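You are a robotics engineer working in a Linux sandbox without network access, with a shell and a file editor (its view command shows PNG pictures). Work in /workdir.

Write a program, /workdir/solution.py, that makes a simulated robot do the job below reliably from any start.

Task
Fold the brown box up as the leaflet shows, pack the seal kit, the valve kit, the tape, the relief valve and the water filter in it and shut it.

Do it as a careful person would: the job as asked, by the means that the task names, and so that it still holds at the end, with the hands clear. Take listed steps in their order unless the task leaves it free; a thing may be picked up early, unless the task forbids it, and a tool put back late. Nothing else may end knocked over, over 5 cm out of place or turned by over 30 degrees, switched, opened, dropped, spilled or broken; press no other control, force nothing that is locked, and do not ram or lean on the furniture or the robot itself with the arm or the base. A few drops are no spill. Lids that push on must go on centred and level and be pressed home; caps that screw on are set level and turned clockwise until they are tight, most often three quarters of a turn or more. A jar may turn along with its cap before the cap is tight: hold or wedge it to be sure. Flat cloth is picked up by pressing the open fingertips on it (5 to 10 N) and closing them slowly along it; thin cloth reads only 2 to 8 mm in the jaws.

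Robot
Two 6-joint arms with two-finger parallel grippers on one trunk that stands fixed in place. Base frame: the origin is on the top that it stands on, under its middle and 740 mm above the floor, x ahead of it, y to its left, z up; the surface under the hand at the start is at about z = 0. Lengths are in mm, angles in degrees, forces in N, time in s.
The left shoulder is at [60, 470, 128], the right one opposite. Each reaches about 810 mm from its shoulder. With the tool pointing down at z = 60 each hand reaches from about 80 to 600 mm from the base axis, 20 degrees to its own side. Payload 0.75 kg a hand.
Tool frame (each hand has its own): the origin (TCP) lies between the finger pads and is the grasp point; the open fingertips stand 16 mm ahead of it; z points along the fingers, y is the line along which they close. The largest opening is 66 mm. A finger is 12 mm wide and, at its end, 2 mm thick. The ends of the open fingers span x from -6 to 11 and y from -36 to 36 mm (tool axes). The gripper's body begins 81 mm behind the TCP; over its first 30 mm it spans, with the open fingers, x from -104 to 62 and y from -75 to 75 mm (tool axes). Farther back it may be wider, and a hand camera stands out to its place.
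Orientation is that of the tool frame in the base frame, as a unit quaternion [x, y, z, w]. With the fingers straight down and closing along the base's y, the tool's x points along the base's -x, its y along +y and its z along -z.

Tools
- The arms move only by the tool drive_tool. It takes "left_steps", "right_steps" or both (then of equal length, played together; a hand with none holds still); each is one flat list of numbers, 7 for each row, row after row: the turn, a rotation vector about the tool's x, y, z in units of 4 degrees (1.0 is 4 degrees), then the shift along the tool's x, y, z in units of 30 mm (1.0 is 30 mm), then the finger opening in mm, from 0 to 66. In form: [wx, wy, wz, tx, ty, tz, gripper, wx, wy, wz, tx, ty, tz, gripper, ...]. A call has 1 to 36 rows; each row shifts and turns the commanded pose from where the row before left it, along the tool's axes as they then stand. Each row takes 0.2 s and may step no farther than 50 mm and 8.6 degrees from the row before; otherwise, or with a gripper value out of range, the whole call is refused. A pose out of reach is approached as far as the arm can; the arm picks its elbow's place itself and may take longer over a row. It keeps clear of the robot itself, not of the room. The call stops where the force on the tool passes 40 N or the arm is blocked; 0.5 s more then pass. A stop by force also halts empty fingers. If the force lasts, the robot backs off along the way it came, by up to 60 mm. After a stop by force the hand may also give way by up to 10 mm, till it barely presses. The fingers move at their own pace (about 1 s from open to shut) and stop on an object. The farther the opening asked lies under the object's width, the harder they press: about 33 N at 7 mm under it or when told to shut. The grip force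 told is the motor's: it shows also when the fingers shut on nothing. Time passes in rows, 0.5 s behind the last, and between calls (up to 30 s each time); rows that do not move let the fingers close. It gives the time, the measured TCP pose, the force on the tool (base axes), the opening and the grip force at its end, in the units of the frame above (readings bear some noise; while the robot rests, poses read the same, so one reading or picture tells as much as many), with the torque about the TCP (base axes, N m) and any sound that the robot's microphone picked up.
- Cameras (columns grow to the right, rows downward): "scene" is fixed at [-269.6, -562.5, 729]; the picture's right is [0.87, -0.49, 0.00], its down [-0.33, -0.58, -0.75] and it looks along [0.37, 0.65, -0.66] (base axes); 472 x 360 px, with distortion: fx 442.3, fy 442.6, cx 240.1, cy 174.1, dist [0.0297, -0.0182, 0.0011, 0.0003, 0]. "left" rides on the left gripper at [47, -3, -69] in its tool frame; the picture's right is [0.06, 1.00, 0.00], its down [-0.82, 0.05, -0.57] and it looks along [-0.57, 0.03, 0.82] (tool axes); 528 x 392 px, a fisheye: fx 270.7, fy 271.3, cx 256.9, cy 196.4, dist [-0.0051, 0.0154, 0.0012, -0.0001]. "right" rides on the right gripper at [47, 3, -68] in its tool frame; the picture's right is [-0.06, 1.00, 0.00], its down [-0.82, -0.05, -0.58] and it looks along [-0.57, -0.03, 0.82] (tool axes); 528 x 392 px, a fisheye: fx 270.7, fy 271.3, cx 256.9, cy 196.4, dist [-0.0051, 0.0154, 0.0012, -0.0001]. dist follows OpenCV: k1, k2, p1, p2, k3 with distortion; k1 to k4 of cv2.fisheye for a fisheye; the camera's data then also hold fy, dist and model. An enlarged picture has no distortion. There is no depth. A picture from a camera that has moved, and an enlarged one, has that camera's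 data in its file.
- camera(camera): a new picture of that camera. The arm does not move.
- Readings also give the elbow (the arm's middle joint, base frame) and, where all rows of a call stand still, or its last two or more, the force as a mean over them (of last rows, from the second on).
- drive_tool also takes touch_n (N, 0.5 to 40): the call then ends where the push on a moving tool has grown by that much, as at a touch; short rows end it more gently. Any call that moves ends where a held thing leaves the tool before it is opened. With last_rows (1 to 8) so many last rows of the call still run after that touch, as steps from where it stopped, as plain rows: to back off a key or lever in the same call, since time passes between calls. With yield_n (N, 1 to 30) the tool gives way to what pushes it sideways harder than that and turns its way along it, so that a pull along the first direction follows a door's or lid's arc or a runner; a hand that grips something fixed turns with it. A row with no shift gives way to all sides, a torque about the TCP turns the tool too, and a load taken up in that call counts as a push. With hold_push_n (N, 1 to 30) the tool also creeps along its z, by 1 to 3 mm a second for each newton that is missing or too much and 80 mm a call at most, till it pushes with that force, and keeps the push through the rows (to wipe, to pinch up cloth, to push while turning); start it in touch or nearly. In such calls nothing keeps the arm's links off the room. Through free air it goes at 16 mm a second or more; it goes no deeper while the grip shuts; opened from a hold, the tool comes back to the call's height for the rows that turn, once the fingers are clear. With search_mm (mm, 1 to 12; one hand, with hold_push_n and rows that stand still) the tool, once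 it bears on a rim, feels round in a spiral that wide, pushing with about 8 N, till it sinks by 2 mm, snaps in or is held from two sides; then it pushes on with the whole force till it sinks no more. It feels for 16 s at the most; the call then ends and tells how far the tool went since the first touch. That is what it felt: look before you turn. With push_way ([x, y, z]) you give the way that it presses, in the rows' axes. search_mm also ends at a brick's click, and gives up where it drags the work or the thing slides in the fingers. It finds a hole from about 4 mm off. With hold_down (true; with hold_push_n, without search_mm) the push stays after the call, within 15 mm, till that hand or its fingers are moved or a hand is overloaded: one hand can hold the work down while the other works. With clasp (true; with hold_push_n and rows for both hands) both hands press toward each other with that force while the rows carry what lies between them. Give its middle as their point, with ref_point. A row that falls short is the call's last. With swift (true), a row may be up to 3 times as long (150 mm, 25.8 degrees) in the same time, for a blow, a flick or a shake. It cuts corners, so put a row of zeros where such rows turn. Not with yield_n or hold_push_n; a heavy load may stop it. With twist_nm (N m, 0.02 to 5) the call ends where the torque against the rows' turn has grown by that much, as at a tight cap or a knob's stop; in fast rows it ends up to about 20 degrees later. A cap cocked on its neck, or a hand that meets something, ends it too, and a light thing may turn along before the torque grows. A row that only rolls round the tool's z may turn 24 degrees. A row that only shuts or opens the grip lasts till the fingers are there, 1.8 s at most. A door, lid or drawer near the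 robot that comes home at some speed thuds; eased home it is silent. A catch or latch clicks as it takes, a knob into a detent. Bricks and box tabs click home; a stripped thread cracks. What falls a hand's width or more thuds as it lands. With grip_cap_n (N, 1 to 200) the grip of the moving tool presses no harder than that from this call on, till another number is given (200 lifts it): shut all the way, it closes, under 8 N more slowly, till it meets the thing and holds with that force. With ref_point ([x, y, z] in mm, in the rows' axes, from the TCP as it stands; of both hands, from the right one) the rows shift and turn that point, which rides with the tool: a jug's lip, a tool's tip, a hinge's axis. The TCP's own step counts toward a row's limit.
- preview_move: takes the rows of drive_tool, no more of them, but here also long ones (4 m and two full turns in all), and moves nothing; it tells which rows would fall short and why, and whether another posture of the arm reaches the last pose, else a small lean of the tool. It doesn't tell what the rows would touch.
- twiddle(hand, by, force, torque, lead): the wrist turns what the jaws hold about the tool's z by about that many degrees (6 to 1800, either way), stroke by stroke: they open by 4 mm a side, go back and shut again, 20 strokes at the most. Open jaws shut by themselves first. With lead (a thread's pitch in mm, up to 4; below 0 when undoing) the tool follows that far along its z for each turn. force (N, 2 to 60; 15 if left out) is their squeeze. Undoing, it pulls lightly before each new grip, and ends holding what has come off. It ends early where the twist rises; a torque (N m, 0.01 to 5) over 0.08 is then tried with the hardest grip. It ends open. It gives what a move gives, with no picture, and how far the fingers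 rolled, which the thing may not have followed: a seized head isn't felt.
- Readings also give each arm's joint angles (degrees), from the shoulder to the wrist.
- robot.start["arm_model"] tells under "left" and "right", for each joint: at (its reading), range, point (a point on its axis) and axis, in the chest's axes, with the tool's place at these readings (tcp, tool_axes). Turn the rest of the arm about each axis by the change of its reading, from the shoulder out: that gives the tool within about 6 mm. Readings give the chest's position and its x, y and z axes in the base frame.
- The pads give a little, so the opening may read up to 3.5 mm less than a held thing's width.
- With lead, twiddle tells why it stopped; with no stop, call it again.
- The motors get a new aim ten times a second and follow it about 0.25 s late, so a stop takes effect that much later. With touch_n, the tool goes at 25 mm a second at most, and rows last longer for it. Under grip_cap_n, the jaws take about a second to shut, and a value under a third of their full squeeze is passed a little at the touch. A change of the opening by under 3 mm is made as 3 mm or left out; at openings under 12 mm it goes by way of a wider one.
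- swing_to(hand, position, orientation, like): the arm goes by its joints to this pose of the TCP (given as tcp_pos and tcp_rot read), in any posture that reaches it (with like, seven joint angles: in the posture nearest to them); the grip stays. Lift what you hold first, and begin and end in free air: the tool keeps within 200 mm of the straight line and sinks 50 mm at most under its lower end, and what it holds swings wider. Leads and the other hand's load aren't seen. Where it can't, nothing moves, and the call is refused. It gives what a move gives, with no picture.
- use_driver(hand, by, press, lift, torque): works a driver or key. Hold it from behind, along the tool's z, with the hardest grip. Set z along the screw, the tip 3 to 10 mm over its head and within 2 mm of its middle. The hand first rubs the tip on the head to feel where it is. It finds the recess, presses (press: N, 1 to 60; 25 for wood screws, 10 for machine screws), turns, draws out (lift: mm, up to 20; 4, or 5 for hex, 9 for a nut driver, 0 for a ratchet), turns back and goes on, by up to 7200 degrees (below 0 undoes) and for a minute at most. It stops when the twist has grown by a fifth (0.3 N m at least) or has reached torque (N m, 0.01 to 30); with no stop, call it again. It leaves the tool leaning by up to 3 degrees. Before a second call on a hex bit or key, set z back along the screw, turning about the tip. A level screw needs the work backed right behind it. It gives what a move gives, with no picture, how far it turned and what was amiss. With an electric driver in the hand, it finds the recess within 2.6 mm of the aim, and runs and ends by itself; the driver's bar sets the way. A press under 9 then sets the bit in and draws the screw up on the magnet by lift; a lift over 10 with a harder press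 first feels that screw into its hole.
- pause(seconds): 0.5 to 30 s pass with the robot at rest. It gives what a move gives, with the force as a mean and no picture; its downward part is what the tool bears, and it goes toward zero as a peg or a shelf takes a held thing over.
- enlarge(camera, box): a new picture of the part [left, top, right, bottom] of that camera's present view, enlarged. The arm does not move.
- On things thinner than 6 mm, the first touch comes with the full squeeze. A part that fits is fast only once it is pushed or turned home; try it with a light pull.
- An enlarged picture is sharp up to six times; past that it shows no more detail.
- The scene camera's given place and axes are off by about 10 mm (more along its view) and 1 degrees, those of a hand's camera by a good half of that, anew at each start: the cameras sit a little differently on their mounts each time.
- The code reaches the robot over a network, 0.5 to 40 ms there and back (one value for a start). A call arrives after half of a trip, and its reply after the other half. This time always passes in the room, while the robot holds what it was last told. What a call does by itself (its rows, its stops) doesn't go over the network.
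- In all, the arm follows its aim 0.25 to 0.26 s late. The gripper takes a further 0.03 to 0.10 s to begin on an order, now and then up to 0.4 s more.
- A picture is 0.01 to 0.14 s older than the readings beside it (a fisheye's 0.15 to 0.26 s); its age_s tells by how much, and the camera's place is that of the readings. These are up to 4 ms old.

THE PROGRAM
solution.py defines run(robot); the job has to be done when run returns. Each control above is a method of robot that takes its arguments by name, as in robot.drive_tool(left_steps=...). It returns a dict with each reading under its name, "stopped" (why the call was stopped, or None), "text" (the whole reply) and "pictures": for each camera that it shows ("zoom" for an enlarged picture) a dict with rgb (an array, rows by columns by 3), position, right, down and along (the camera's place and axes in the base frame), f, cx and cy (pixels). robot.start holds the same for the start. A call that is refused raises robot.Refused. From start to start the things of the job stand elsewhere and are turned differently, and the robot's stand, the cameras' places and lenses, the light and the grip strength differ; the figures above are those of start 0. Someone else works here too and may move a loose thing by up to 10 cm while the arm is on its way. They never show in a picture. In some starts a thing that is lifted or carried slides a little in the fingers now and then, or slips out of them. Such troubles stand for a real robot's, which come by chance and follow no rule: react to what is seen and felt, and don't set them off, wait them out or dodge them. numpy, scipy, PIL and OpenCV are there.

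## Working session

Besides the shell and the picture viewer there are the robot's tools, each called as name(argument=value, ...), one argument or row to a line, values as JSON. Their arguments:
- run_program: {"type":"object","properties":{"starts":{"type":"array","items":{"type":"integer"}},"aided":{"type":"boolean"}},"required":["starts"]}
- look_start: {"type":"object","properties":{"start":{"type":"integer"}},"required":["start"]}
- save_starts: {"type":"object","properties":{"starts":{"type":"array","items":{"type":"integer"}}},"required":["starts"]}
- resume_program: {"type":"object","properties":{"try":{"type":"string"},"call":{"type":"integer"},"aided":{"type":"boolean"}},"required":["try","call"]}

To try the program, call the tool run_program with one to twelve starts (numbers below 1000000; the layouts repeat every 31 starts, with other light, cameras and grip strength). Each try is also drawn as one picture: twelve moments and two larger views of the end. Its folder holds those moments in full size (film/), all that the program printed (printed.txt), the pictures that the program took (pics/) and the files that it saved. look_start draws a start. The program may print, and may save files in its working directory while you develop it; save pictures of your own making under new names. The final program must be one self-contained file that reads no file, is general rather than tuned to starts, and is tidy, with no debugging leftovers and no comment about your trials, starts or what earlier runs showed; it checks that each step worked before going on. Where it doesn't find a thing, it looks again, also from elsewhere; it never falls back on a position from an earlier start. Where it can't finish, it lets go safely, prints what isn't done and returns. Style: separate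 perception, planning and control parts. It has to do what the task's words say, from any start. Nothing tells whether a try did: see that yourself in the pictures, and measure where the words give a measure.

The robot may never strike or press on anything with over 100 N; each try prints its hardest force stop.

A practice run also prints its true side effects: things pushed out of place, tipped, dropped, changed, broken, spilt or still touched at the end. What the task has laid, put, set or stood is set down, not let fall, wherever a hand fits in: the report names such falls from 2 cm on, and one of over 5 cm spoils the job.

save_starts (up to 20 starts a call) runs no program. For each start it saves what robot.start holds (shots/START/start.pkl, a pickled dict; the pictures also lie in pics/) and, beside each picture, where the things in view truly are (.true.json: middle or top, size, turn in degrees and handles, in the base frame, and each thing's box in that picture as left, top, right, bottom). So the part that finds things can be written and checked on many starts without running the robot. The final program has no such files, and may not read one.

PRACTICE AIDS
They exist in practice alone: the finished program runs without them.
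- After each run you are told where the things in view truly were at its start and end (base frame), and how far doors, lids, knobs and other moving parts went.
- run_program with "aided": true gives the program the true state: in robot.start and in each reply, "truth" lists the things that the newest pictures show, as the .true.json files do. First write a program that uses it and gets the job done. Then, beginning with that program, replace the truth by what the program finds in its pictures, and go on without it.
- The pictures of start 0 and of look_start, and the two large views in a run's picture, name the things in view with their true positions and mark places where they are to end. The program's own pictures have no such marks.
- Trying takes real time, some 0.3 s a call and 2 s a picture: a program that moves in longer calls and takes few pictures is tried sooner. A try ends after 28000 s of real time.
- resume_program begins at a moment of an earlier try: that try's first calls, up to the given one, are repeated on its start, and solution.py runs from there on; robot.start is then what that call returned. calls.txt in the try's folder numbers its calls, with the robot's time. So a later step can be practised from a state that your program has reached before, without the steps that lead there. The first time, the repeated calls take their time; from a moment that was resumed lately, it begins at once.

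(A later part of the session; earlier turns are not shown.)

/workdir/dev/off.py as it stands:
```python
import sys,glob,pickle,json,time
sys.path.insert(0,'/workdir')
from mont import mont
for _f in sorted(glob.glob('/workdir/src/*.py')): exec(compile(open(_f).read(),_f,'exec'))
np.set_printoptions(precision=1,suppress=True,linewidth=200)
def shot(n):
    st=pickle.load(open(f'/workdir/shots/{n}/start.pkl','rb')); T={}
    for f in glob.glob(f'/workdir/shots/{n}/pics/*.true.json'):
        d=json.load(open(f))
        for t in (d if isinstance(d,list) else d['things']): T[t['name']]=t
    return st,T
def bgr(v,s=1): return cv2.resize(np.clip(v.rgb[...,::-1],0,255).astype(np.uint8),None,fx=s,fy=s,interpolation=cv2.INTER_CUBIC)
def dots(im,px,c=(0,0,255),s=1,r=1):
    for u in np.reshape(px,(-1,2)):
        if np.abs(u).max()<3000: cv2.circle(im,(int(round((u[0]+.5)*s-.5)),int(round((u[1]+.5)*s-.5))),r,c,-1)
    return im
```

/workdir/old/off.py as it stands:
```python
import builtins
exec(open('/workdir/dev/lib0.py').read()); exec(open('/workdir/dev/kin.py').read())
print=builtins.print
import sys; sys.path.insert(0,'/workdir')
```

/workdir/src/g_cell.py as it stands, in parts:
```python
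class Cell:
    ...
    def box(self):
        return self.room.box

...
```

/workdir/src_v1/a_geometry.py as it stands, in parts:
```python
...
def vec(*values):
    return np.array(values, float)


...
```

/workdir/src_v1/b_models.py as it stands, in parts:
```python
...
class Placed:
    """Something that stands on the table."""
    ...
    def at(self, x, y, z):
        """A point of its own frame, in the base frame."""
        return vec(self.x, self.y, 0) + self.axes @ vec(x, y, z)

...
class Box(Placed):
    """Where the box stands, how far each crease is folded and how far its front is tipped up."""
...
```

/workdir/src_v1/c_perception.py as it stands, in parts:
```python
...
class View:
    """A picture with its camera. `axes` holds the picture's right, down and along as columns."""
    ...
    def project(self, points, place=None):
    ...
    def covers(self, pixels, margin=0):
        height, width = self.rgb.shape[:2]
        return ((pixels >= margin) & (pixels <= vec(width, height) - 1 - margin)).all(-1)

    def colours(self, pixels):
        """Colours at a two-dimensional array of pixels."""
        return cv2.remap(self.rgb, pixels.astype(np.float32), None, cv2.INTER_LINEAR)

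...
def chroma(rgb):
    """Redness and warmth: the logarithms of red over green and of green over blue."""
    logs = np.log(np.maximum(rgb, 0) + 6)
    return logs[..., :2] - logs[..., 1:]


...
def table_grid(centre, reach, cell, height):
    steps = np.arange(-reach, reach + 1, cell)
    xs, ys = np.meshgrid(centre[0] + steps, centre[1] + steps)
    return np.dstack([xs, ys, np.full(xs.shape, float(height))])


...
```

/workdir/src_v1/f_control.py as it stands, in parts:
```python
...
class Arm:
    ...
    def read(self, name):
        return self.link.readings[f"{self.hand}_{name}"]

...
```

```bash
cd /workdir && cat src/a_geometry.py src/b_models.py
```

```text
"""Folds a flat roll-front mailer box, packs five spares into it and shuts it.

The file has five parts: models (arm, hand and box), perception, planning, control and the job.
Lengths are in mm, angles in degrees, forces in N.
"""
import itertools
import re
from dataclasses import dataclass, field, replace
from functools import cached_property, partial

import cv2
import numpy as np
from scipy.optimize import least_squares, minimize
from scipy.spatial.distance import cdist
from scipy.spatial.transform import Rotation


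class Trouble(Exception):
    """A step did not work."""


# ======================================================================================
# Models
# ======================================================================================

X, Y, Z = np.eye(3)
ZERO = np.zeros(3)
DOWN = np.diag([-1.0, 1.0, -1.0])       # tool pointing down, closing along y
TIP = np.array([3.0, 0.0, 16.0])        # middle of the fingertips, in the tool frame
OPEN = 66.0


def vec(*values):
    return np.array(values, float)


def unit(v):
    v = np.asarray(v, float)
    return v / np.maximum(np.linalg.norm(v, axis=-1, keepdims=True), 1e-12)


def sin(degrees):
    return np.sin(np.radians(degrees))


def cos(degrees):
    return np.cos(np.radians(degrees))


def atan2(y, x):
    return np.degrees(np.arctan2(y, x))


def wrap(degrees, period=360.0):
    return (degrees + period / 2) % period - period / 2


def turn(axis, degrees):
    """Rotation matrices about a unit axis, one for each angle."""
    k = np.array([[0, -axis[2], axis[1]], [axis[2], 0, -axis[0]], [-axis[1], axis[0], 0]])
    degrees = np.asarray(degrees, float)[..., None, None]
    return np.eye(3) + sin(degrees) * k + (1 - cos(degrees)) * (k @ k)


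def from_rotvec(degrees):
    return turn(unit(degrees), np.linalg.norm(degrees))


def to_rotvec(matrix):
    return np.degrees(Rotation.from_matrix(matrix).as_rotvec())


class Kinematics:
    """Closed-form kinematics of one arm. All methods take arrays of poses or joint angles."""

    REAL_JOINTS = [0, 1, 3, 4, 5, 6]

    def __init__(self, model, chest):
        points = np.array(model["point"]) + chest
        upper = points[3] - points[1]
        mirror = np.sign(model["axis"][0][2])
        self.signs = vec(mirror, 1, 1, mirror, 1, mirror)
        ahead = turn(Z, mirror * model["at"][0]) @ X
        self.shoulder = points[1]
        self.upper = np.linalg.norm(upper)
        self.crook = atan2(upper @ ahead, upper[2]) - model["at"][1]
        self.fore = np.linalg.norm(points[5] - points[3])
        self.hand = np.linalg.norm(np.array(model["tcp"]) + chest - points[5])
        self.low, self.high = np.array(model["range"])[self.REAL_JOINTS].T
        self.low[2] = self.crook + 12       # keeps the elbow from locking straight

    def links(self, q):
        """Elbow, wrist, TCP, tool orientation and the six joint axes."""
        q1, q2, q3, q4, q5, q6 = np.moveaxis(np.asarray(q, float), -1, 0)
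        waist = turn(Z, q1)
        forearm = waist @ turn(Y, q2 + q3) @ turn(Z, q4)
        tool = forearm @ turn(Y, q5) @ turn(Z, q6)
        elbow = self.shoulder + self.upper * (waist @ turn(Y, q2 + self.crook))[..., 2]
        wrist = elbow + self.fore * forearm[..., 2]
        axes = np.stack([waist[..., 2], waist[..., 1], waist[..., 1],
                         forearm[..., 2], forearm[..., 1], tool[..., 2]], -2)
        return elbow, wrist, wrist + self.hand * tool[..., 2], tool, axes

    def forward(self, q):
        return self.links(q)[2:4]

    def inverse(self, tcp, tool, near=None):
        """Joint angles, elbow up and straight if out of reach. `near` picks the wrist's posture."""
        to_wrist = tcp - self.hand * tool[..., 2] - self.shoulder
        span = np.linalg.norm(to_wrist, axis=-1)
        stretch = (span ** 2 - self.upper ** 2 - self.fore ** 2) / (2 * self.upper * self.fore)
        bend = np.degrees(np.arccos(np.clip(stretch, -1, 1)))
        q1 = atan2(to_wrist[..., 1], to_wrist[..., 0])
        q2 = (atan2(np.hypot(to_wrist[..., 0], to_wrist[..., 1]), to_wrist[..., 2]) - self.crook
              - atan2(self.fore * sin(bend), self.upper + self.fore * cos(bend)))
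        q3 = bend + self.crook
        rest = np.swapaxes(turn(Z, q1) @ turn(Y, q2 + q3), -1, -2) @ tool
        q = np.stack([q1, q2, q3, atan2(rest[..., 1, 2], rest[..., 0, 2]),
                      atan2(np.hypot(rest[..., 0, 2], rest[..., 1, 2]), rest[..., 2, 2]),
                      atan2(rest[..., 2, 1], -rest[..., 2, 0])], -1)
        if near is None:
            return q
        flipped = wrap(q * vec(1, 1, 1, 1, -1, 1) + vec(0, 0, 0, 180, 0, 180))
        return np.where(np.abs(wrap(q[..., 3:4] - near[3])) > 90, flipped, q)

    def room(self, q):
        """Degrees left to the nearest joint limit; negative out of reach."""
        return np.minimum(q - self.low, self.high - q).min(-1)

    def torques(self, q, point, force):
        """Joint torques (N m) that make the hand push with `force` at `point` (tool frame)."""
        elbow, wrist, tcp, tool, axes = self.links(q)
        pivots = np.array([self.shoulder, self.shoulder, elbow, wrist, wrist, wrist])
        return np.cross(axes, tcp + tool @ point - pivots) @ force / 1000

    def weight_levers(self, q):
        """Lever (m) of gravity about each joint for the upper arm, forearm, tool z and tool x."""
        elbow, wrist, _, tool, axes = self.links(q)
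        parts = np.array([elbow - self.shoulder, wrist - elbow, 100 * tool[:, 2], 100 * tool[:, 0]])
        return axes @ np.cross(parts, -Z).T / 1000


# Balls (x, y, z, radius) that cover the hand's body in the tool frame, and one finger's at gap 0.
BODY_BALLS = np.array(
    [(0, y, -95, 22) for y in (-58, -29, 0, 29, 58)]
    + [(50, 0, -74, 14), (30, 0, -82, 12), (-82, 0, -103, 27), (-62, 0, -115, 24),
       (-35, 0, -110, 18), (-3, 0, -130, 27), (0, 0, -165, 35), (0, 0, -200, 38)], float)
FINGER_BALLS = np.array(
    [(3 - back / 22 + side * spread, 0.75 + 0.255 * min(back, 55), 16 - back, radius)
     for back, spread, radius in ((3, 3, 3), (9, 4, 4), (17, 4.5, 5.5), (28, 6.5, 7), (42, 9, 9),
                                  (56, 13, 11), (70, 14, 11), (86, 8, 12))
     for side in (-1, 1)])
LINK_BALLS = 12


def arm_balls(kinematics, q, gap, load=None):
    """Centres and radii of balls that cover the fingers, the hand, its load and the arm, in this order."""
    finger = FINGER_BALLS + vec(0, gap / 2, 0, 0)
    held = [(x * (load.size[0] / 2 - 8), y * (load.size[1] / 2 - 8), 11, 10)
            for x in (-1, -0.5, 0, 0.5, 1) for y in (-1, 1)] if load else []
    hand = np.vstack([finger, finger * vec(1, -1, 1, 1), BODY_BALLS, *held])
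    elbow, wrist, tcp, tool, _ = kinematics.links(q)
    elbow, wrist = elbow[..., None, :], wrist[..., None, :]
    along = np.linspace(0.15, 1, 6)[:, None]
    centres = np.concatenate([tcp[..., None, :] + hand[:, :3] @ np.swapaxes(tool, -1, -2),
                              wrist + along * (elbow - wrist),
                              elbow + along * (kinematics.shoulder - elbow)], -2)
    return centres, np.r_[hand[:, 3], np.full(6, 34.0), np.full(6, 45.0)]


CARD = 3.0          # thickness of the card


@dataclass(frozen=True)
class Panel:
    """A rigid part of the blank, in the flat blank's frame: x to its right, y toward its lid."""
    parent: str
    hinge: tuple            # a point of its crease
    outward: tuple          # direction from the crease across the panel
    outline: tuple

    @property
    def axis(self):
        return vec(self.outward[1], -self.outward[0], 0)

    @property
    def moment(self):
        """What it takes to fold the crease, in N mm."""
        return 1.7 * np.ptp(np.array(self.outline) @ self.axis[:2])

    def spot(self, out, along, z=0.0):
        """A point so far out from the crease and along it; z is 0 on the outer face."""
        return vec(*self.hinge, z) + out * vec(*self.outward, 0) + along * self.axis

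    def width(self, along):
        outs = np.arange(1, 160, 0.5)
        return outs[(outline_distance(self.outline, self.spot(outs[:, None], along)) > 0).argmax()] - 0.25


def make_panels():
    def whole(half):
        return tuple(half) + tuple((-x, y) for x, y in reversed(half))

    panels = {
        "base": Panel("", (0, 0), (0, 1), whole([(106.5, -81.5), (106.5, 81.5)])),
        "front": Panel("base", (0, -81.5), (0, -1), whole([(108, -134.6), (108, -81.5)])),
        "rim": Panel("front", (0, -134.6), (0, -1), whole([(103.5, -141.5), (103.5, -134.6)])),
        "inner": Panel("rim", (0, -141.5), (0, -1), whole(
            [(41.5, -192.1), (44, -195.1), (73.5, -195.1), (76.5, -192.1), (100.3, -192.1),
             (103.4, -141.5)])),
        "back": Panel("base", (0, 81.5), (0, 1), whole([(106.2, 81.5), (106.2, 134.6)])),
        "lid": Panel("back", (0, 134.6), (0, 1), whole([(102.3, 134.6), (102.3, 287.7)])),
        "flap": Panel("lid", (0, 287.7), (0, 1), whole([(96.5, 287.7), (85, 332)])),
    }
    side = [(106.5, -78.5), (159.5, -78.5), (159.5, 78.5), (106.5, 78.5)]
    ear = [(110, 78.5), (157.5, 78.5), (157.5, 118.3), (147.5, 137.7), (110, 137.7)]
    wing = [(102.3, 141.2), (111, 143), (119.3, 148.3), (128.3, 158), (137.8, 172.5), (146.6, 190),
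            (146.6, 263.3), (102.3, 280.6)]
    for name, s in (("right", 1), ("left", -1)):
        panels[f"{name} side"] = Panel(
            "base", (s * 106.5, 0), (s, 0), tuple((s * x, y) for x, y in side))
        panels[f"{name} wing"] = Panel(
            "lid", (s * 102.3, 215), (s, 0), tuple((s * x, y) for x, y in wing))
        for end, e in (("back", 1), ("front", -1)):
            panels[f"{name} {end} ear"] = Panel(
                f"{name} side", (s * 134, e * 78.5), (0, e), tuple((s * x, e * y) for x, y in ear))
    return panels


PANELS = make_panels()
HINGES = [name for name in PANELS if name != "base"]
STANDING = [name for name in HINGES if "side" in name or "ear" in name]
FRONT = ["front", "rim", "inner"]
SLOTS = [((s * 40.3, -77.3), (s * 77.2, -77.3), (s * 77.2, -72.7), (s * 40.3, -72.7)) for s in (1, -1)]


def outline_distance(outline, points):
    """Distance of points in a plane from a polygon's border, negative inside."""
    start = np.array(outline)
    step = np.roll(start, -1, 0) - start
    dx, dy = points[..., None, 0] - start[:, 0], points[..., None, 1] - start[:, 1]
    share = np.clip((dx * step[:, 0] + dy * step[:, 1]) / (step ** 2).sum(1), 0, 1)
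    distance = np.hypot(dx - share * step[:, 0], dy - share * step[:, 1]).min(-1)
    crossed = ((dy < 0) != (dy < step[:, 1])) & ((dx * step[:, 1] - dy * step[:, 0]) * step[:, 1] < 0)
    return np.where(crossed.sum(-1) % 2, -distance, distance)


@dataclass(frozen=True)
class Placed:
    """Something that stands on the table."""
    x: float
    y: float
    yaw: float

    @property
    def axes(self):
        return turn(Z, self.yaw)

    def at(self, x, y, z):
        """A point of its own frame, in the base frame."""
        return vec(self.x, self.y, 0) + self.axes @ vec(x, y, z)

    def local(self, points):
        return (points - vec(self.x, self.y, 0)) @ self.axes


@dataclass(frozen=True)
class Box(Placed):
    """Where the box stands, how far each crease is folded and how far its front is tipped up."""
    angles: dict = field(default_factory=lambda: dict.fromkeys(HINGES, 0.0))
    tip: float = 0.0
    z: float = 0.0

    def folded(self, angles):
        return replace(self, angles={**self.angles, **angles})

    def tipped(self, by, about):
        """The box rocked on the crease of the panel `about`."""
        crease = vec(*PANELS[about].hinge, CARD / 2)
        box = replace(self, tip=self.tip + by)
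        return box.moved(self.point(about, crease) - box.point(about, crease))

    def moved(self, shift):
        return replace(self, x=self.x + shift[0], y=self.y + shift[1], z=self.z + shift[2])

    @cached_property
    def frames(self):
        """For each panel the rotation and shift from the flat blank's frame to the base frame."""
        pivot, tipped = vec(*PANELS["back"].hinge, CARD / 2), self.axes @ turn(X, -self.tip)
        frames = {"base": (tipped, self.at(*pivot) + self.z * Z - tipped @ pivot)}
        for name in HINGES:
            panel = PANELS[name]
            rotation, shift = frames[panel.parent]
            own = rotation @ turn(panel.axis, self.angles[name])
            frames[name] = own, shift + (rotation - own) @ vec(*panel.hinge, CARD / 2)
        return frames

    def point(self, panel, flat):
        """Where a point of the flat blank is now."""
        rotation, shift = self.frames[panel]
        return flat @ rotation.T + shift

    def directions(self, panel):
        """Away from the panel's crease, and out of its inner face."""
        rotation = self.frames[panel][0]
        return rotation @ vec(*PANELS[panel].outward, 0), rotation[:, 2]

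    def distance(self, points, panels=PANELS):
        """Distance of points from the card."""
        nearest = np.full(points.shape[:-1], 1e3)
        for name in panels:
            rotation, shift = self.frames[name]
            corners = np.array(PANELS[name].outline)
            low, high = vec(*corners.min(0), 0), vec(*corners.max(0), CARD)
            nearest = np.minimum(nearest, block_distance((points - shift) @ rotation, low, high))
        return nearest


def block_distance(points, low, high):
    beyond = np.maximum(low - points, points - high)
    return np.sqrt((np.maximum(beyond, 0) ** 2).sum(-1)) + np.minimum(beyond.max(-1), 0)


@dataclass(frozen=True)
class Spare:
    """A thing to pack: its length, width and height, and where it goes in the box's frame."""
    size: tuple
    berth: Placed


SPARES = {
    "seal kit": Spare((70, 45, 20), Placed(-53, 29, 90)),
    "valve kit": Spare((70, 45, 20), Placed(53, 29, 90)),
    "tape": Spare((52, 52, 18), Placed(-8, -35, 90)),
    "relief valve": Spare((56, 24, 21), Placed(57, -32, 0)),
    "water filter": Spare((60, 24, 21), Placed(0, 36, 90)),
}
LEAFLET = vec(210, 96, 265)     # half width, half depth and height of the leaning leaflet
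BOARD = vec(110, 150, 12)       # the same of the board
LOAD = vec(88, 128, 36)         # and of the spares on it
```

```bash
cd /workdir && ls runs/054_start49 runs/054_start49/pics | head -50; cat runs/054_start49/out.txt | cut -c1-300; cat runs/054_start62/out.txt | cut -c1-300; ls shots | tr '\n' ' '; cat mont.py; python3 mont.py /tmp/m.png 4 0.7 $(ls runs/054_start49/pics/*.png | head -8) $(ls runs/054_start62/pics/*.png | head -8)
```

```text
runs/054_start49:
calls.txt
film
film.png
log.pkl
out.txt
pics
printed.txt
solution.py

runs/054_start49/pics:
000_left.json
000_left.png
000_right.json
000_right.png
000_scene.json
000_scene.png
005_zoom.json
005_zoom.png
009_left.json
009_left.png
010_right.json
010_right.png
014_left.json
014_left.png
015_right.json
015_right.png
019_left.json
019_left.png
020_right.json
020_right.png
024_left.json
024_left.png
025_right.json
025_right.png
029_left.json
029_left.png
030_right.json
030_right.png
EXC misses:687 < robust_fit:545 < fit_arm_errors:693 < calibrate:1444 < setup:2006 < exp:2058 < run:1997 ValueError: need at least one array to concatenate
real 60 cpu 4 [60 172 -20] 
EXC misses:687 < robust_fit:545 < fit_arm_errors:693 < calibrate:1444 < setup:2006 < exp:2058 < run:1997 ValueError: need at least one array to concatenate
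real 63 cpu 4 [79 160 8] 
0 1 10 11 12 13 14 15 16 17 18 19 2 20 21 22 23 24 25 26 27 28 29 3 30 4 5 6 7 8 9 import sys, cv2, numpy as np
def mont(files,out,cols=3,scale=1.0,label=True):
    ims=[]
    for f in files:
        im=cv2.imread(f) if isinstance(f,str) else f
        if scale!=1: im=cv2.resize(im,None,fx=scale,fy=scale,interpolation=cv2.INTER_CUBIC if scale>1 else cv2.INTER_AREA)
        if label and isinstance(f,str): cv2.putText(im,f.split('/')[-1][:-4],(3,14),0,0.5,(0,255,255),1)
        ims.append(im)
    H=max(i.shape[0] for i in ims);W=max(i.shape[1] for i in ims)
    cols=min(cols,len(ims))
    rows=(len(ims)+cols-1)//cols
    o=np.zeros((rows*H,cols*W,3),np.uint8)
    for k,i in enumerate(ims): o[k//cols*H:k//cols*H+i.shape[0],k%cols*W:k%cols*W+i.shape[1]]=i
    cv2.imwrite(out,o)
if __name__=='__main__':
    mont(sys.argv[4:],sys.argv[1],int(sys.argv[2]),float(sys.argv[3]))
```

View /tmp/m.png

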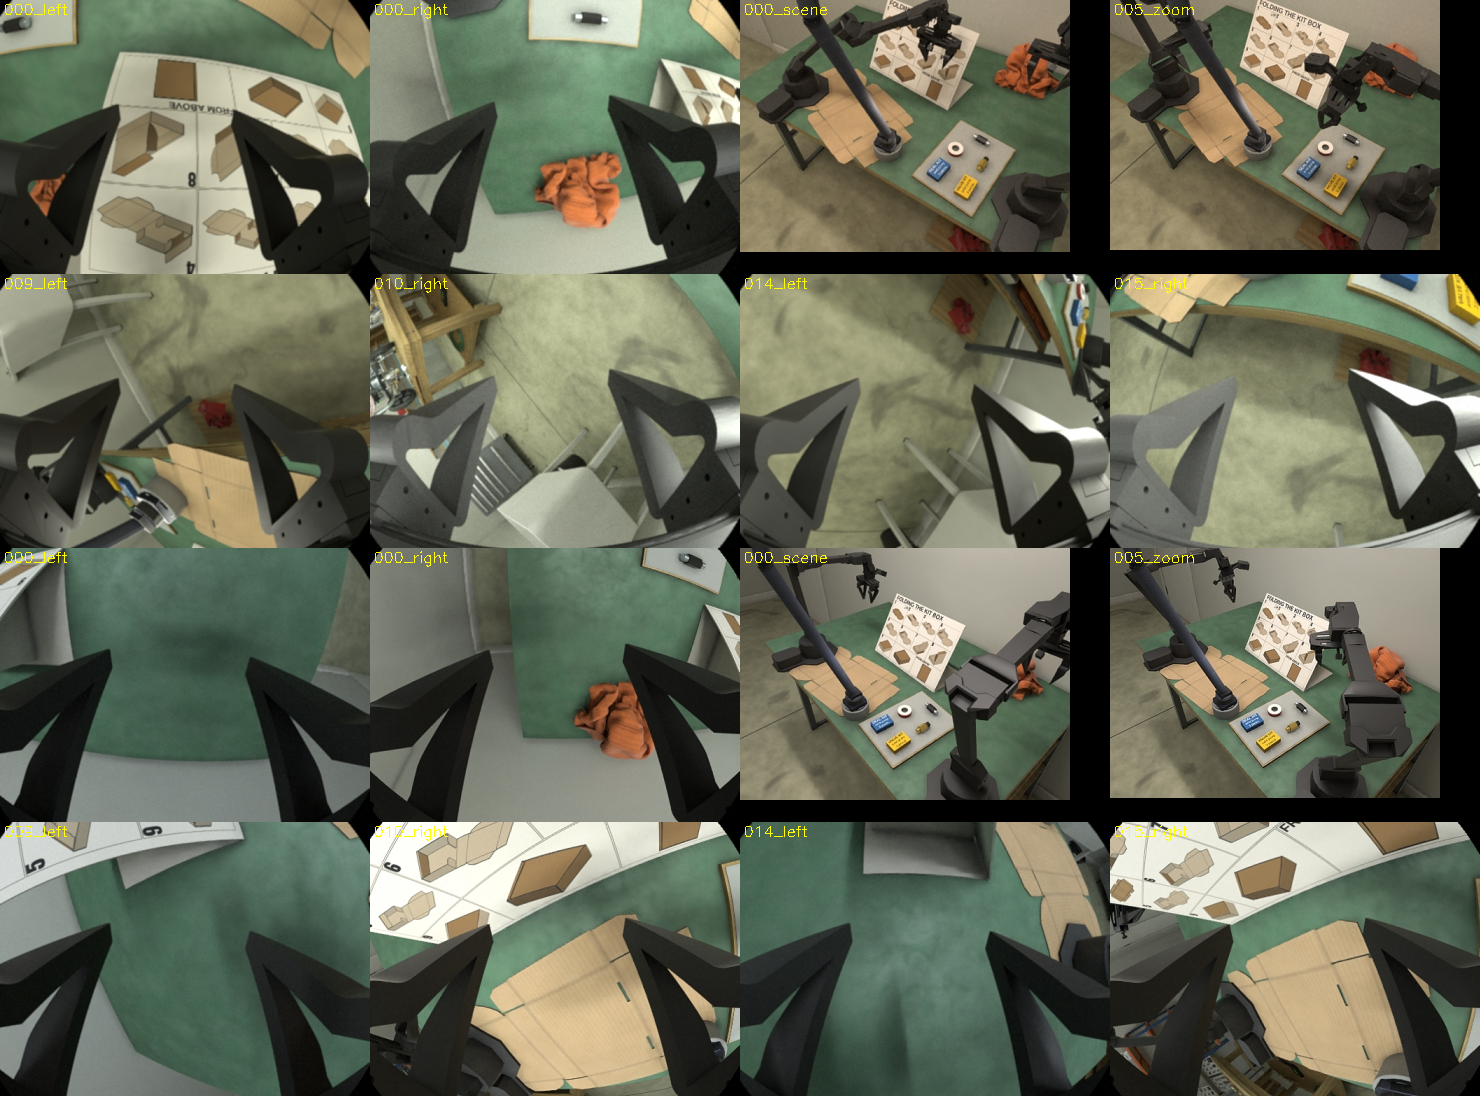

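save_starts(
  starts=[49,62,100,101,102,103,104,105,106,107,108,109,110,111,112,113,114,115,116,117],
)

```text
shots/49: start.pkl, pics/000_scene.true.json, pics/000_right.true.json, pics/000_left.true.json
shots/62: start.pkl, pics/000_scene.true.json, pics/000_right.true.json, pics/000_left.true.json
shots/100: start.pkl, pics/000_scene.true.json, pics/000_right.true.json, pics/000_left.true.json
shots/101: start.pkl, pics/000_scene.true.json, pics/000_right.true.json, pics/000_left.true.json
shots/102: start.pkl, pics/000_scene.true.json, pics/000_right.true.json, pics/000_left.true.json
shots/103: start.pkl, pics/000_scene.true.json, pics/000_right.true.json, pics/000_left.true.json
shots/104: start.pkl, pics/000_scene.true.json, pics/000_right.true.json, pics/000_left.true.json
shots/105: start.pkl, pics/000_scene.true.json, pics/000_right.true.json, pics/000_left.true.json
shots/106: start.pkl, pics/000_scene.true.json, pics/000_right.true.json, pics/000_left.true.json
shots/107: start.pkl, pics/000_scene.true.json, pics/000_right.true.json, pics/000_left.true.json
shots/108: start.pkl, pics/000_scene.true.json, pics/000_right.true.json, pics/000_left.true.json
shots/109: start.pkl, pics/000_scene.true.json, pics/000_right.true.json, pics/000_left.true.json
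shots/110: start.pkl, pics/000_scene.true.json, pics/000_right.true.json, pics/000_left.true.json
shots/111: start.pkl, pics/000_scene.true.json, pics/000_right.true.json, pics/000_left.true.json
shots/112: start.pkl, pics/000_scene.true.json, pics/000_right.true.json, pics/000_left.true.json
shots/113: start.pkl, pics/000_scene.true.json, pics/000_right.true.json, pics/000_left.true.json
shots/114: start.pkl, pics/000_scene.true.json, pics/000_right.true.json, pics/000_left.true.json
shots/115: start.pkl, pics/000_scene.true.json, pics/000_right.true.json, pics/000_left.true.json
shots/116: start.pkl, pics/000_scene.true.json, pics/000_right.true.json, pics/000_left.true.json
shots/117: start.pkl, pics/000_scene.true.json, pics/000_right.true.json, pics/000_left.true.json
```

save_starts(
  starts=[118,119,120,121,122,123,124,125,126,127,128,129,130,131,132,133,134,135,136,137],
)

```text
shots/118: start.pkl, pics/000_scene.true.json, pics/000_right.true.json, pics/000_left.true.json
shots/119: start.pkl, pics/000_scene.true.json, pics/000_right.true.json, pics/000_left.true.json
shots/120: start.pkl, pics/000_scene.true.json, pics/000_right.true.json, pics/000_left.true.json
shots/121: start.pkl, pics/000_scene.true.json, pics/000_right.true.json, pics/000_left.true.json
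shots/122: start.pkl, pics/000_scene.true.json, pics/000_right.true.json, pics/000_left.true.json
shots/123: start.pkl, pics/000_scene.true.json, pics/000_right.true.json, pics/000_left.true.json
shots/124: start.pkl, pics/000_scene.true.json, pics/000_right.true.json, pics/000_left.true.json
shots/125: start.pkl, pics/000_scene.true.json, pics/000_right.true.json, pics/000_left.true.json
shots/126: start.pkl, pics/000_scene.true.json, pics/000_right.true.json, pics/000_left.true.json
shots/127: start.pkl, pics/000_scene.true.json, pics/000_right.true.json, pics/000_left.true.json
shots/128: start.pkl, pics/000_scene.true.json, pics/000_right.true.json, pics/000_left.true.json
shots/129: start.pkl, pics/000_scene.true.json, pics/000_right.true.json, pics/000_left.true.json
shots/130: start.pkl, pics/000_scene.true.json, pics/000_right.true.json, pics/000_left.true.json
shots/131: start.pkl, pics/000_scene.true.json, pics/000_right.true.json, pics/000_left.true.json
shots/132: start.pkl, pics/000_scene.true.json, pics/000_right.true.json, pics/000_left.true.json
shots/133: start.pkl, pics/000_scene.true.json, pics/000_right.true.json, pics/000_left.true.json
shots/134: start.pkl, pics/000_scene.true.json, pics/000_right.true.json, pics/000_left.true.json
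shots/135: start.pkl, pics/000_scene.true.json, pics/000_right.true.json, pics/000_left.true.json
shots/136: start.pkl, pics/000_scene.true.json, pics/000_right.true.json, pics/000_left.true.json
shots/137: start.pkl, pics/000_scene.true.json, pics/000_right.true.json, pics/000_left.true.json
```

save_starts(
  starts=[138,139,140,141,142,143,144,145,146,147,148,149,150,151,152,153,154,155,156,157],
)

```text
shots/138: start.pkl, pics/000_scene.true.json, pics/000_right.true.json, pics/000_left.true.json
shots/139: start.pkl, pics/000_scene.true.json, pics/000_right.true.json, pics/000_left.true.json
shots/140: start.pkl, pics/000_scene.true.json, pics/000_right.true.json, pics/000_left.true.json
shots/141: start.pkl, pics/000_scene.true.json, pics/000_right.true.json, pics/000_left.true.json
shots/142: start.pkl, pics/000_scene.true.json, pics/000_right.true.json, pics/000_left.true.json
shots/143: start.pkl, pics/000_scene.true.json, pics/000_right.true.json, pics/000_left.true.json
shots/144: start.pkl, pics/000_scene.true.json, pics/000_right.true.json, pics/000_left.true.json
shots/145: start.pkl, pics/000_scene.true.json, pics/000_right.true.json, pics/000_left.true.json
shots/146: start.pkl, pics/000_scene.true.json, pics/000_right.true.json, pics/000_left.true.json
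shots/147: start.pkl, pics/000_scene.true.json, pics/000_right.true.json, pics/000_left.true.json
shots/148: start.pkl, pics/000_scene.true.json, pics/000_right.true.json, pics/000_left.true.json
shots/149: start.pkl, pics/000_scene.true.json, pics/000_right.true.json, pics/000_left.true.json
shots/150: start.pkl, pics/000_scene.true.json, pics/000_right.true.json, pics/000_left.true.json
shots/151: start.pkl, pics/000_scene.true.json, pics/000_right.true.json, pics/000_left.true.json
shots/152: start.pkl, pics/000_scene.true.json, pics/000_right.true.json, pics/000_left.true.json
shots/153: start.pkl, pics/000_scene.true.json, pics/000_right.true.json, pics/000_left.true.json
shots/154: start.pkl, pics/000_scene.true.json, pics/000_right.true.json, pics/000_left.true.json
shots/155: start.pkl, pics/000_scene.true.json, pics/000_right.true.json, pics/000_left.true.json
shots/156: start.pkl, pics/000_scene.true.json, pics/000_right.true.json, pics/000_left.true.json
shots/157: start.pkl, pics/000_scene.true.json, pics/000_right.true.json, pics/000_left.true.json
```

save_starts(
  starts=[158,159,160,161,162,163,164,165,166,167,168,169,170,171,188,197,202,219,228,233],
)

```text
shots/158: start.pkl, pics/000_scene.true.json, pics/000_right.true.json, pics/000_left.true.json
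shots/159: start.pkl, pics/000_scene.true.json, pics/000_right.true.json, pics/000_left.true.json
shots/160: start.pkl, pics/000_scene.true.json, pics/000_right.true.json, pics/000_left.true.json
shots/161: start.pkl, pics/000_scene.true.json, pics/000_right.true.json, pics/000_left.true.json
shots/162: start.pkl, pics/000_scene.true.json, pics/000_right.true.json, pics/000_left.true.json
shots/163: start.pkl, pics/000_scene.true.json, pics/000_right.true.json, pics/000_left.true.json
shots/164: start.pkl, pics/000_scene.true.json, pics/000_right.true.json, pics/000_left.true.json
shots/165: start.pkl, pics/000_scene.true.json, pics/000_right.true.json, pics/000_left.true.json
shots/166: start.pkl, pics/000_scene.true.json, pics/000_right.true.json, pics/000_left.true.json
shots/167: start.pkl, pics/000_scene.true.json, pics/000_right.true.json, pics/000_left.true.json
shots/168: start.pkl, pics/000_scene.true.json, pics/000_right.true.json, pics/000_left.true.json
shots/169: start.pkl, pics/000_scene.true.json, pics/000_right.true.json, pics/000_left.true.json
shots/170: start.pkl, pics/000_scene.true.json, pics/000_right.true.json, pics/000_left.true.json
shots/171: start.pkl, pics/000_scene.true.json, pics/000_right.true.json, pics/000_left.true.json
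shots/188: start.pkl, pics/000_scene.true.json, pics/000_right.true.json, pics/000_left.true.json
shots/197: start.pkl, pics/000_scene.true.json, pics/000_right.true.json, pics/000_left.true.json
shots/202: start.pkl, pics/000_scene.true.json, pics/000_right.true.json, pics/000_left.true.json
shots/219: start.pkl, pics/000_scene.true.json, pics/000_right.true.json, pics/000_left.true.json
shots/228: start.pkl, pics/000_scene.true.json, pics/000_right.true.json, pics/000_left.true.json
shots/233: start.pkl, pics/000_scene.true.json, pics/000_right.true.json, pics/000_left.true.json
```

```bash
cd /workdir && python3 mont.py /tmp/m.png 8 0.5 $(for n in $(seq 100 147); do echo shots/$n/pics/000_scene.png; done)
```

```text
(no output)
```

View /tmp/m.png

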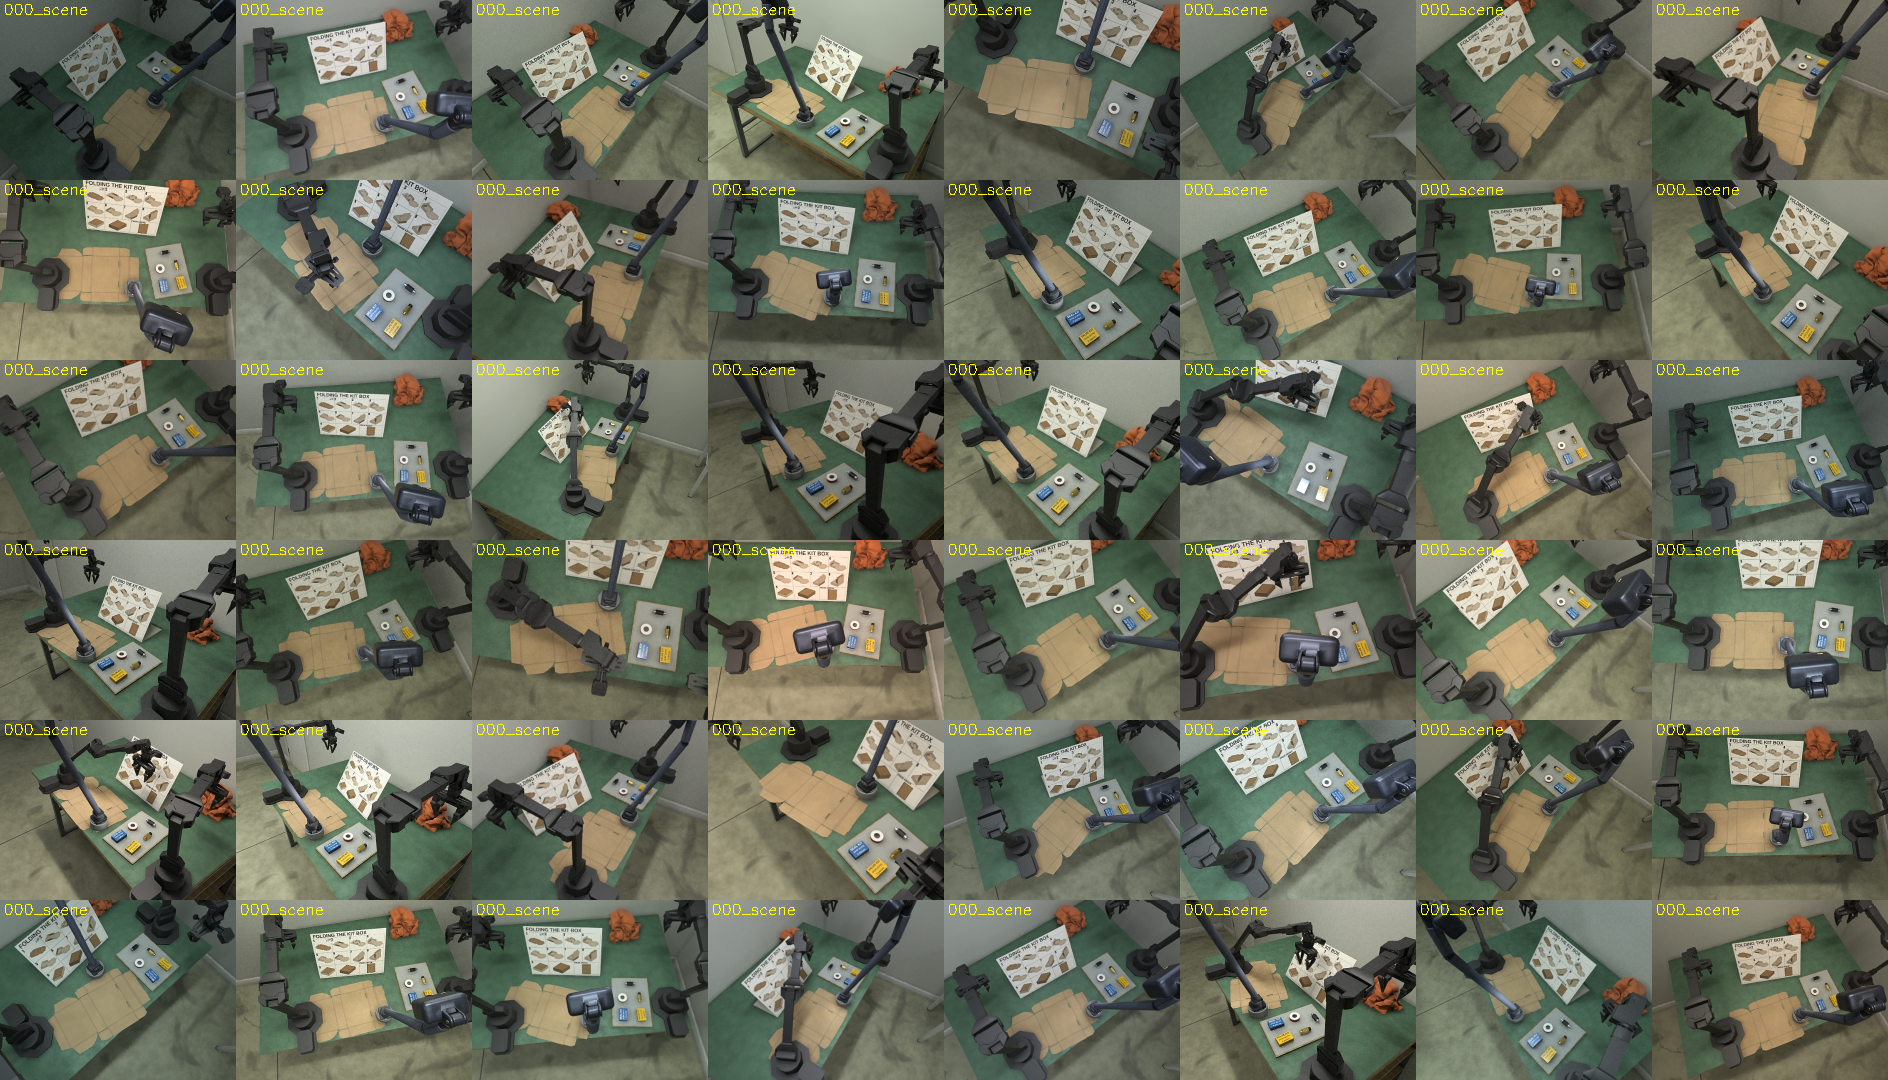

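```bash
cd /workdir && cat >> dev/off.py <<'EOF'
import os
SH=sorted(int(n) for n in os.listdir('/workdir/shots'))
def layouts():
    L={}
    for n in SH:
        _,T=shot(n)
        for k,t in T.items(): L.setdefault(n%31,{}).setdefault(k,[]).append((n,t))
    return L
EOF
cat > /tmp/a.py <<'EOF'
exec(open('/workdir/dev/off.py').read())
L=layouts()
for k in (0,2,12): print(k,[(n,np.round(t['centre'][:2]).tolist(),round(t['yaw'])) for n,t in L[k].get('brown box',[])],[(n,np.round(t['centre'][:2]).tolist(),round(t['yaw'])) for n,t in L[k].get('box leaflet',[])])
print('no leaflet',[k for k in L if 'box leaflet' not in L[k]],'no board',[k for k in L if 'spares board' not in L[k]])
rows=[]
for n in SH:
    st,T=shot(n); v=View('scene',st['pictures']['scene'])
    g=lambda name:(T.get(name) or L[n%31][name][0][1])
    b=g('brown box'); box=Box(*b['centre'][:2],b['yaw']); bo=g('spares board'); bo=Placed(*bo['centre'][:2],bo['yaw']); le=g('box leaflet'); le=Placed(*le['centre'][:2],le['yaw'])
    def col(P,f):
        px=v.project(np.array(P)); c=v.colours(px[None])[0][v.covers(px)]; c=c[f(c)]
        return np.r_[np.median(chroma(c),0),np.median(c[:,1])] if len(c) else np.full(3,np.nan)
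    top=lambda c:c[:,1]>=np.percentile(c[:,1],55)
    card=col([box.at(x,y,3) for x in range(-90,91,12) for y in range(-170,250,12)],top)
    tab=col(table_grid(vec(250,0),400,16,0).reshape(-1,3),lambda c:chroma(c)[:,0]<np.percentile(chroma(c)[:,0],25))
    board=col([bo.at(x,y,12) for x in range(-100,101,10) for y in range(-140,141,10)],top)
    leaf=col([le.at(x,-96+192*s,265*s) for x in range(-190,191,10) for s in np.linspace(.1,.9,20)],top)
    rows.append(np.r_[card,tab,board,leaf])
R=np.array(rows); np.set_printoptions(precision=2)
for i,nm in enumerate(('card','table','board','leaf')):
    A=R[:,3*i:3*i+3]; print(nm,'min',np.nanmin(A,0),'med',np.nanmedian(A,0),'max',np.nanmax(A,0))
    for j,ref in((0,'card'),(1,'table')):
        if i!=j:
            D=np.c_[A[:,:2]-R[:,3*j:3*j+2],A[:,2]/R[:,3*j+2]]; print('    -',ref,np.nanmin(D,0),np.nanmedian(D,0),np.nanmax(D,0),'sd',np.nanstd(D,0))
EOF
python3 /tmp/a.py
```

```text
0 [(0, [79.0, 160.0], 8), (62, [79.0, 160.0], 8), (124, [79.0, 160.0], 8), (155, [79.0, 160.0], 8)] [(0, [395.0, 89.0], -90), (62, [395.0, 89.0], -90), (124, [395.0, 89.0], -90), (155, [395.0, 89.0], -90)]
2 [(2, [186.0, -96.0], -165), (126, [186.0, -96.0], -165), (157, [186.0, -96.0], -165), (188, [186.0, -96.0], -165), (219, [186.0, -96.0], -165)] []
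12 [(12, [67.0, 179.0], 26), (105, [67.0, 179.0], 26), (136, [67.0, 179.0], 26), (167, [67.0, 179.0], 26)] [(105, [372.0, -34.0], -93), (136, [372.0, -34.0], -93), (167, [372.0, -34.0], -93)]
no leaflet [2, 11, 16] no board []Traceback (most recent call last):
  File "/tmp/a.py", line 9, in <module>
    b=g('brown box'); box=Box(*b['centre'][:2],b['yaw']); bo=g('spares board'); bo=Placed(*bo['centre'][:2],bo['yaw']); le=g('box leaflet'); le=Placed(*le['centre'][:2],le['yaw'])
                                                                                                                           ~^^^^^^^^^^^^^^^
  File "/tmp/a.py", line 8, in <lambda>
    g=lambda name:(T.get(name) or L[n%31][name][0][1])
                                  ~~~~~~~^^^^^^
KeyError: 'box leaflet'
```

```bash
cd /workdir && sed -i "s/g=lambda name:(T.get(name) or L\[n%31\]\[name\]\[0\]\[1\])/g=lambda name:(T.get(name) or L[n%31].get(name,[(0,{'centre':[5000,0],'yaw':0})])[0][1])/" /tmp/a.py && python3 /tmp/a.py 2>&1 | tail -10; python3 mont.py /tmp/m.png 5 0.75 $(for n in 2 11 16 104 109 126 135 140 157 166 171 188 197 202 219; do echo shots/$n/pics/000_scene.png; done); python3 -c "
exec(open('/workdir/dev/off.py').read())
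for n in (104,109,126): print(n,[(k,np.round(t['centre']).tolist(),t.get('yaw'),t.get('size')) for k,t in shot(n)[1].items() if not k.startswith('brown box ') and 'centre' in t and 'kit' not in k and 'valve' not in k and k not in ('tape','water filter')])"
```

```text
    result = _quantile(arr,
                       quantiles=q,
    ...<2 lines>...
                       out=out,
                       weights=wgt)
    slices_having_nans = np.isnan(arr[-1, ...])
                                  ~~~^^^^^^^^^
IndexError: index -1 is out of bounds for axis 0 with size 0
104 [('brown box', [196.0, -95.0, 2.0], -165.0, [213.0, 163.0, 3.0]), ('spares board', [163.0, 262.0, 6.0], 89.0, [220.0, 300.0, 12.0])]
109 [('brown box', [192.0, -58.0, 2.0], 170.0, [213.0, 163.0, 3.0])]
126 [('brown box', [186.0, -96.0, 2.0], -165.0, [213.0, 163.0, 3.0])]
```

View /tmp/m.png

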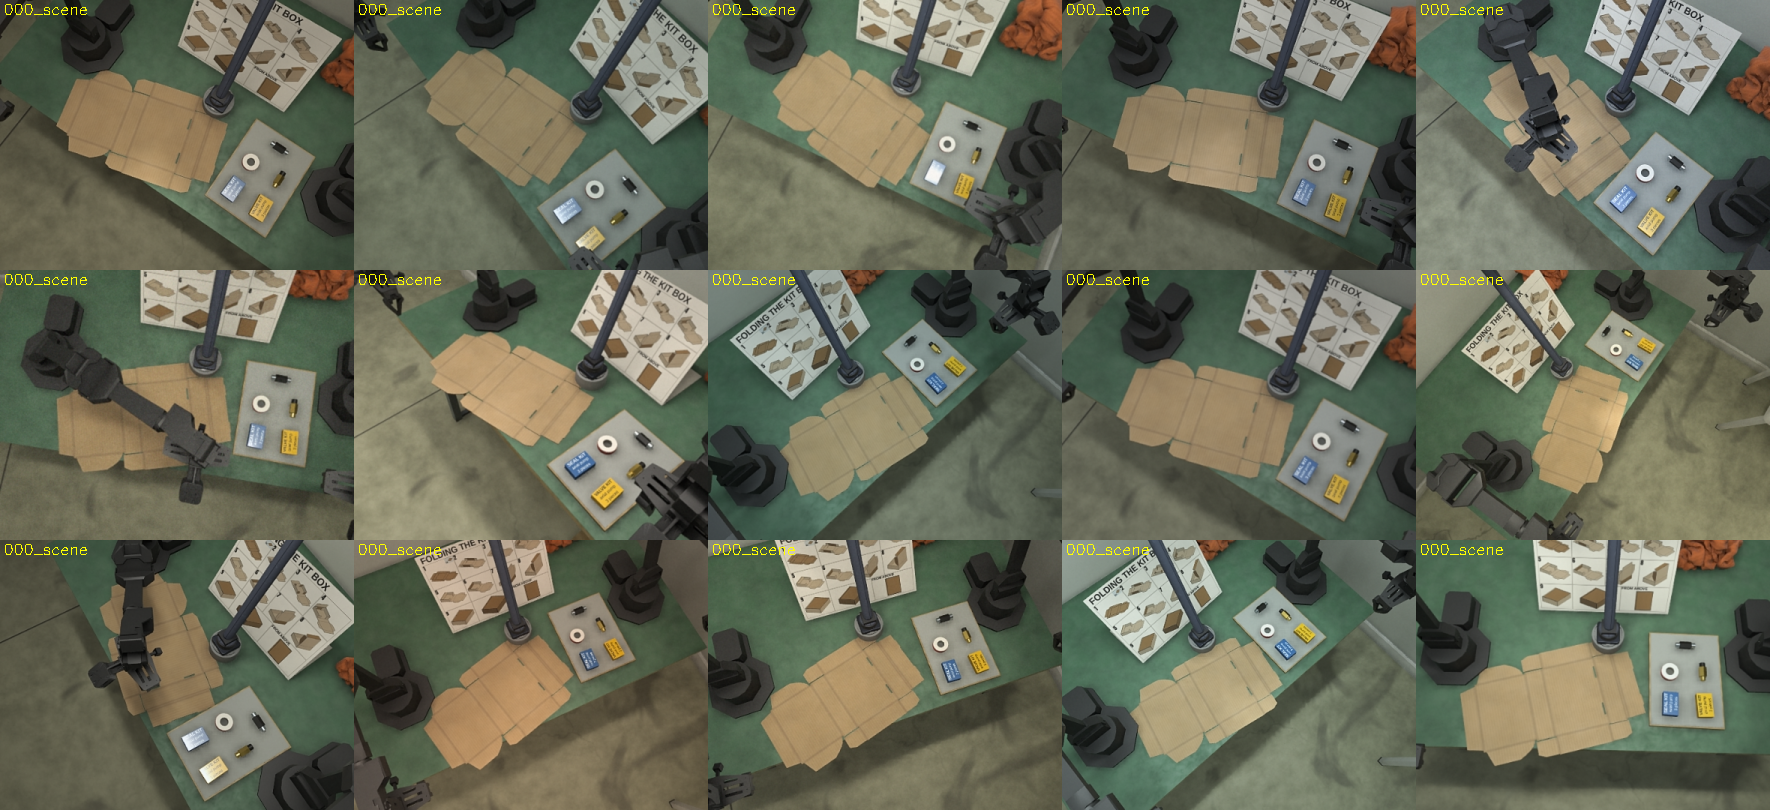

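```bash
cd /workdir && sed -i "s/; c=c\[f(c)\]/; c=c[f(c)] if len(c) else c/" /tmp/a.py && python3 /tmp/a.py 2>&1 | tail -10
```

```text
card min [ 0.06  0.2  96.44] med [  0.14   0.29 154.06] max [  0.24   0.36 190.2 ]
    - table [0.38 0.03 1.3 ] [0.41 0.07 1.52] [0.44 0.09 1.68] sd [0.01 0.01 0.07]
table min [-0.37  0.12 63.35] med [ -0.26   0.23 100.65] max [ -0.15   0.3  126.37]
    - card [-0.44 -0.09  0.59] [-0.41 -0.07  0.66] [-0.38 -0.03  0.77] sd [0.01 0.01 0.03]
board min [ -0.11  -0.02 100.03] med [ -0.02   0.07 159.63] max [  0.08   0.13 198.18]
    - card [-0.18 -0.24  0.94] [-0.17 -0.23  1.04] [-0.15 -0.2   1.2 ] sd [0.   0.01 0.04]
    - table [ 0.21 -0.18  1.44] [ 0.24 -0.16  1.57] [ 0.27 -0.14  1.7 ] sd [0.01 0.01 0.05]
leaf min [ -0.06   0.01 130.87] med [  0.01   0.08 199.38] max [  0.1    0.14 245.28]
    - card [-0.15 -0.24  1.1 ] [-0.13 -0.22  1.33] [-0.13 -0.19  1.43] sd [0.   0.01 0.07]
    - table [ 0.25 -0.18  1.65] [ 0.28 -0.15  2.  ] [ 0.31 -0.13  2.19] sd [0.01 0.01 0.11]
```

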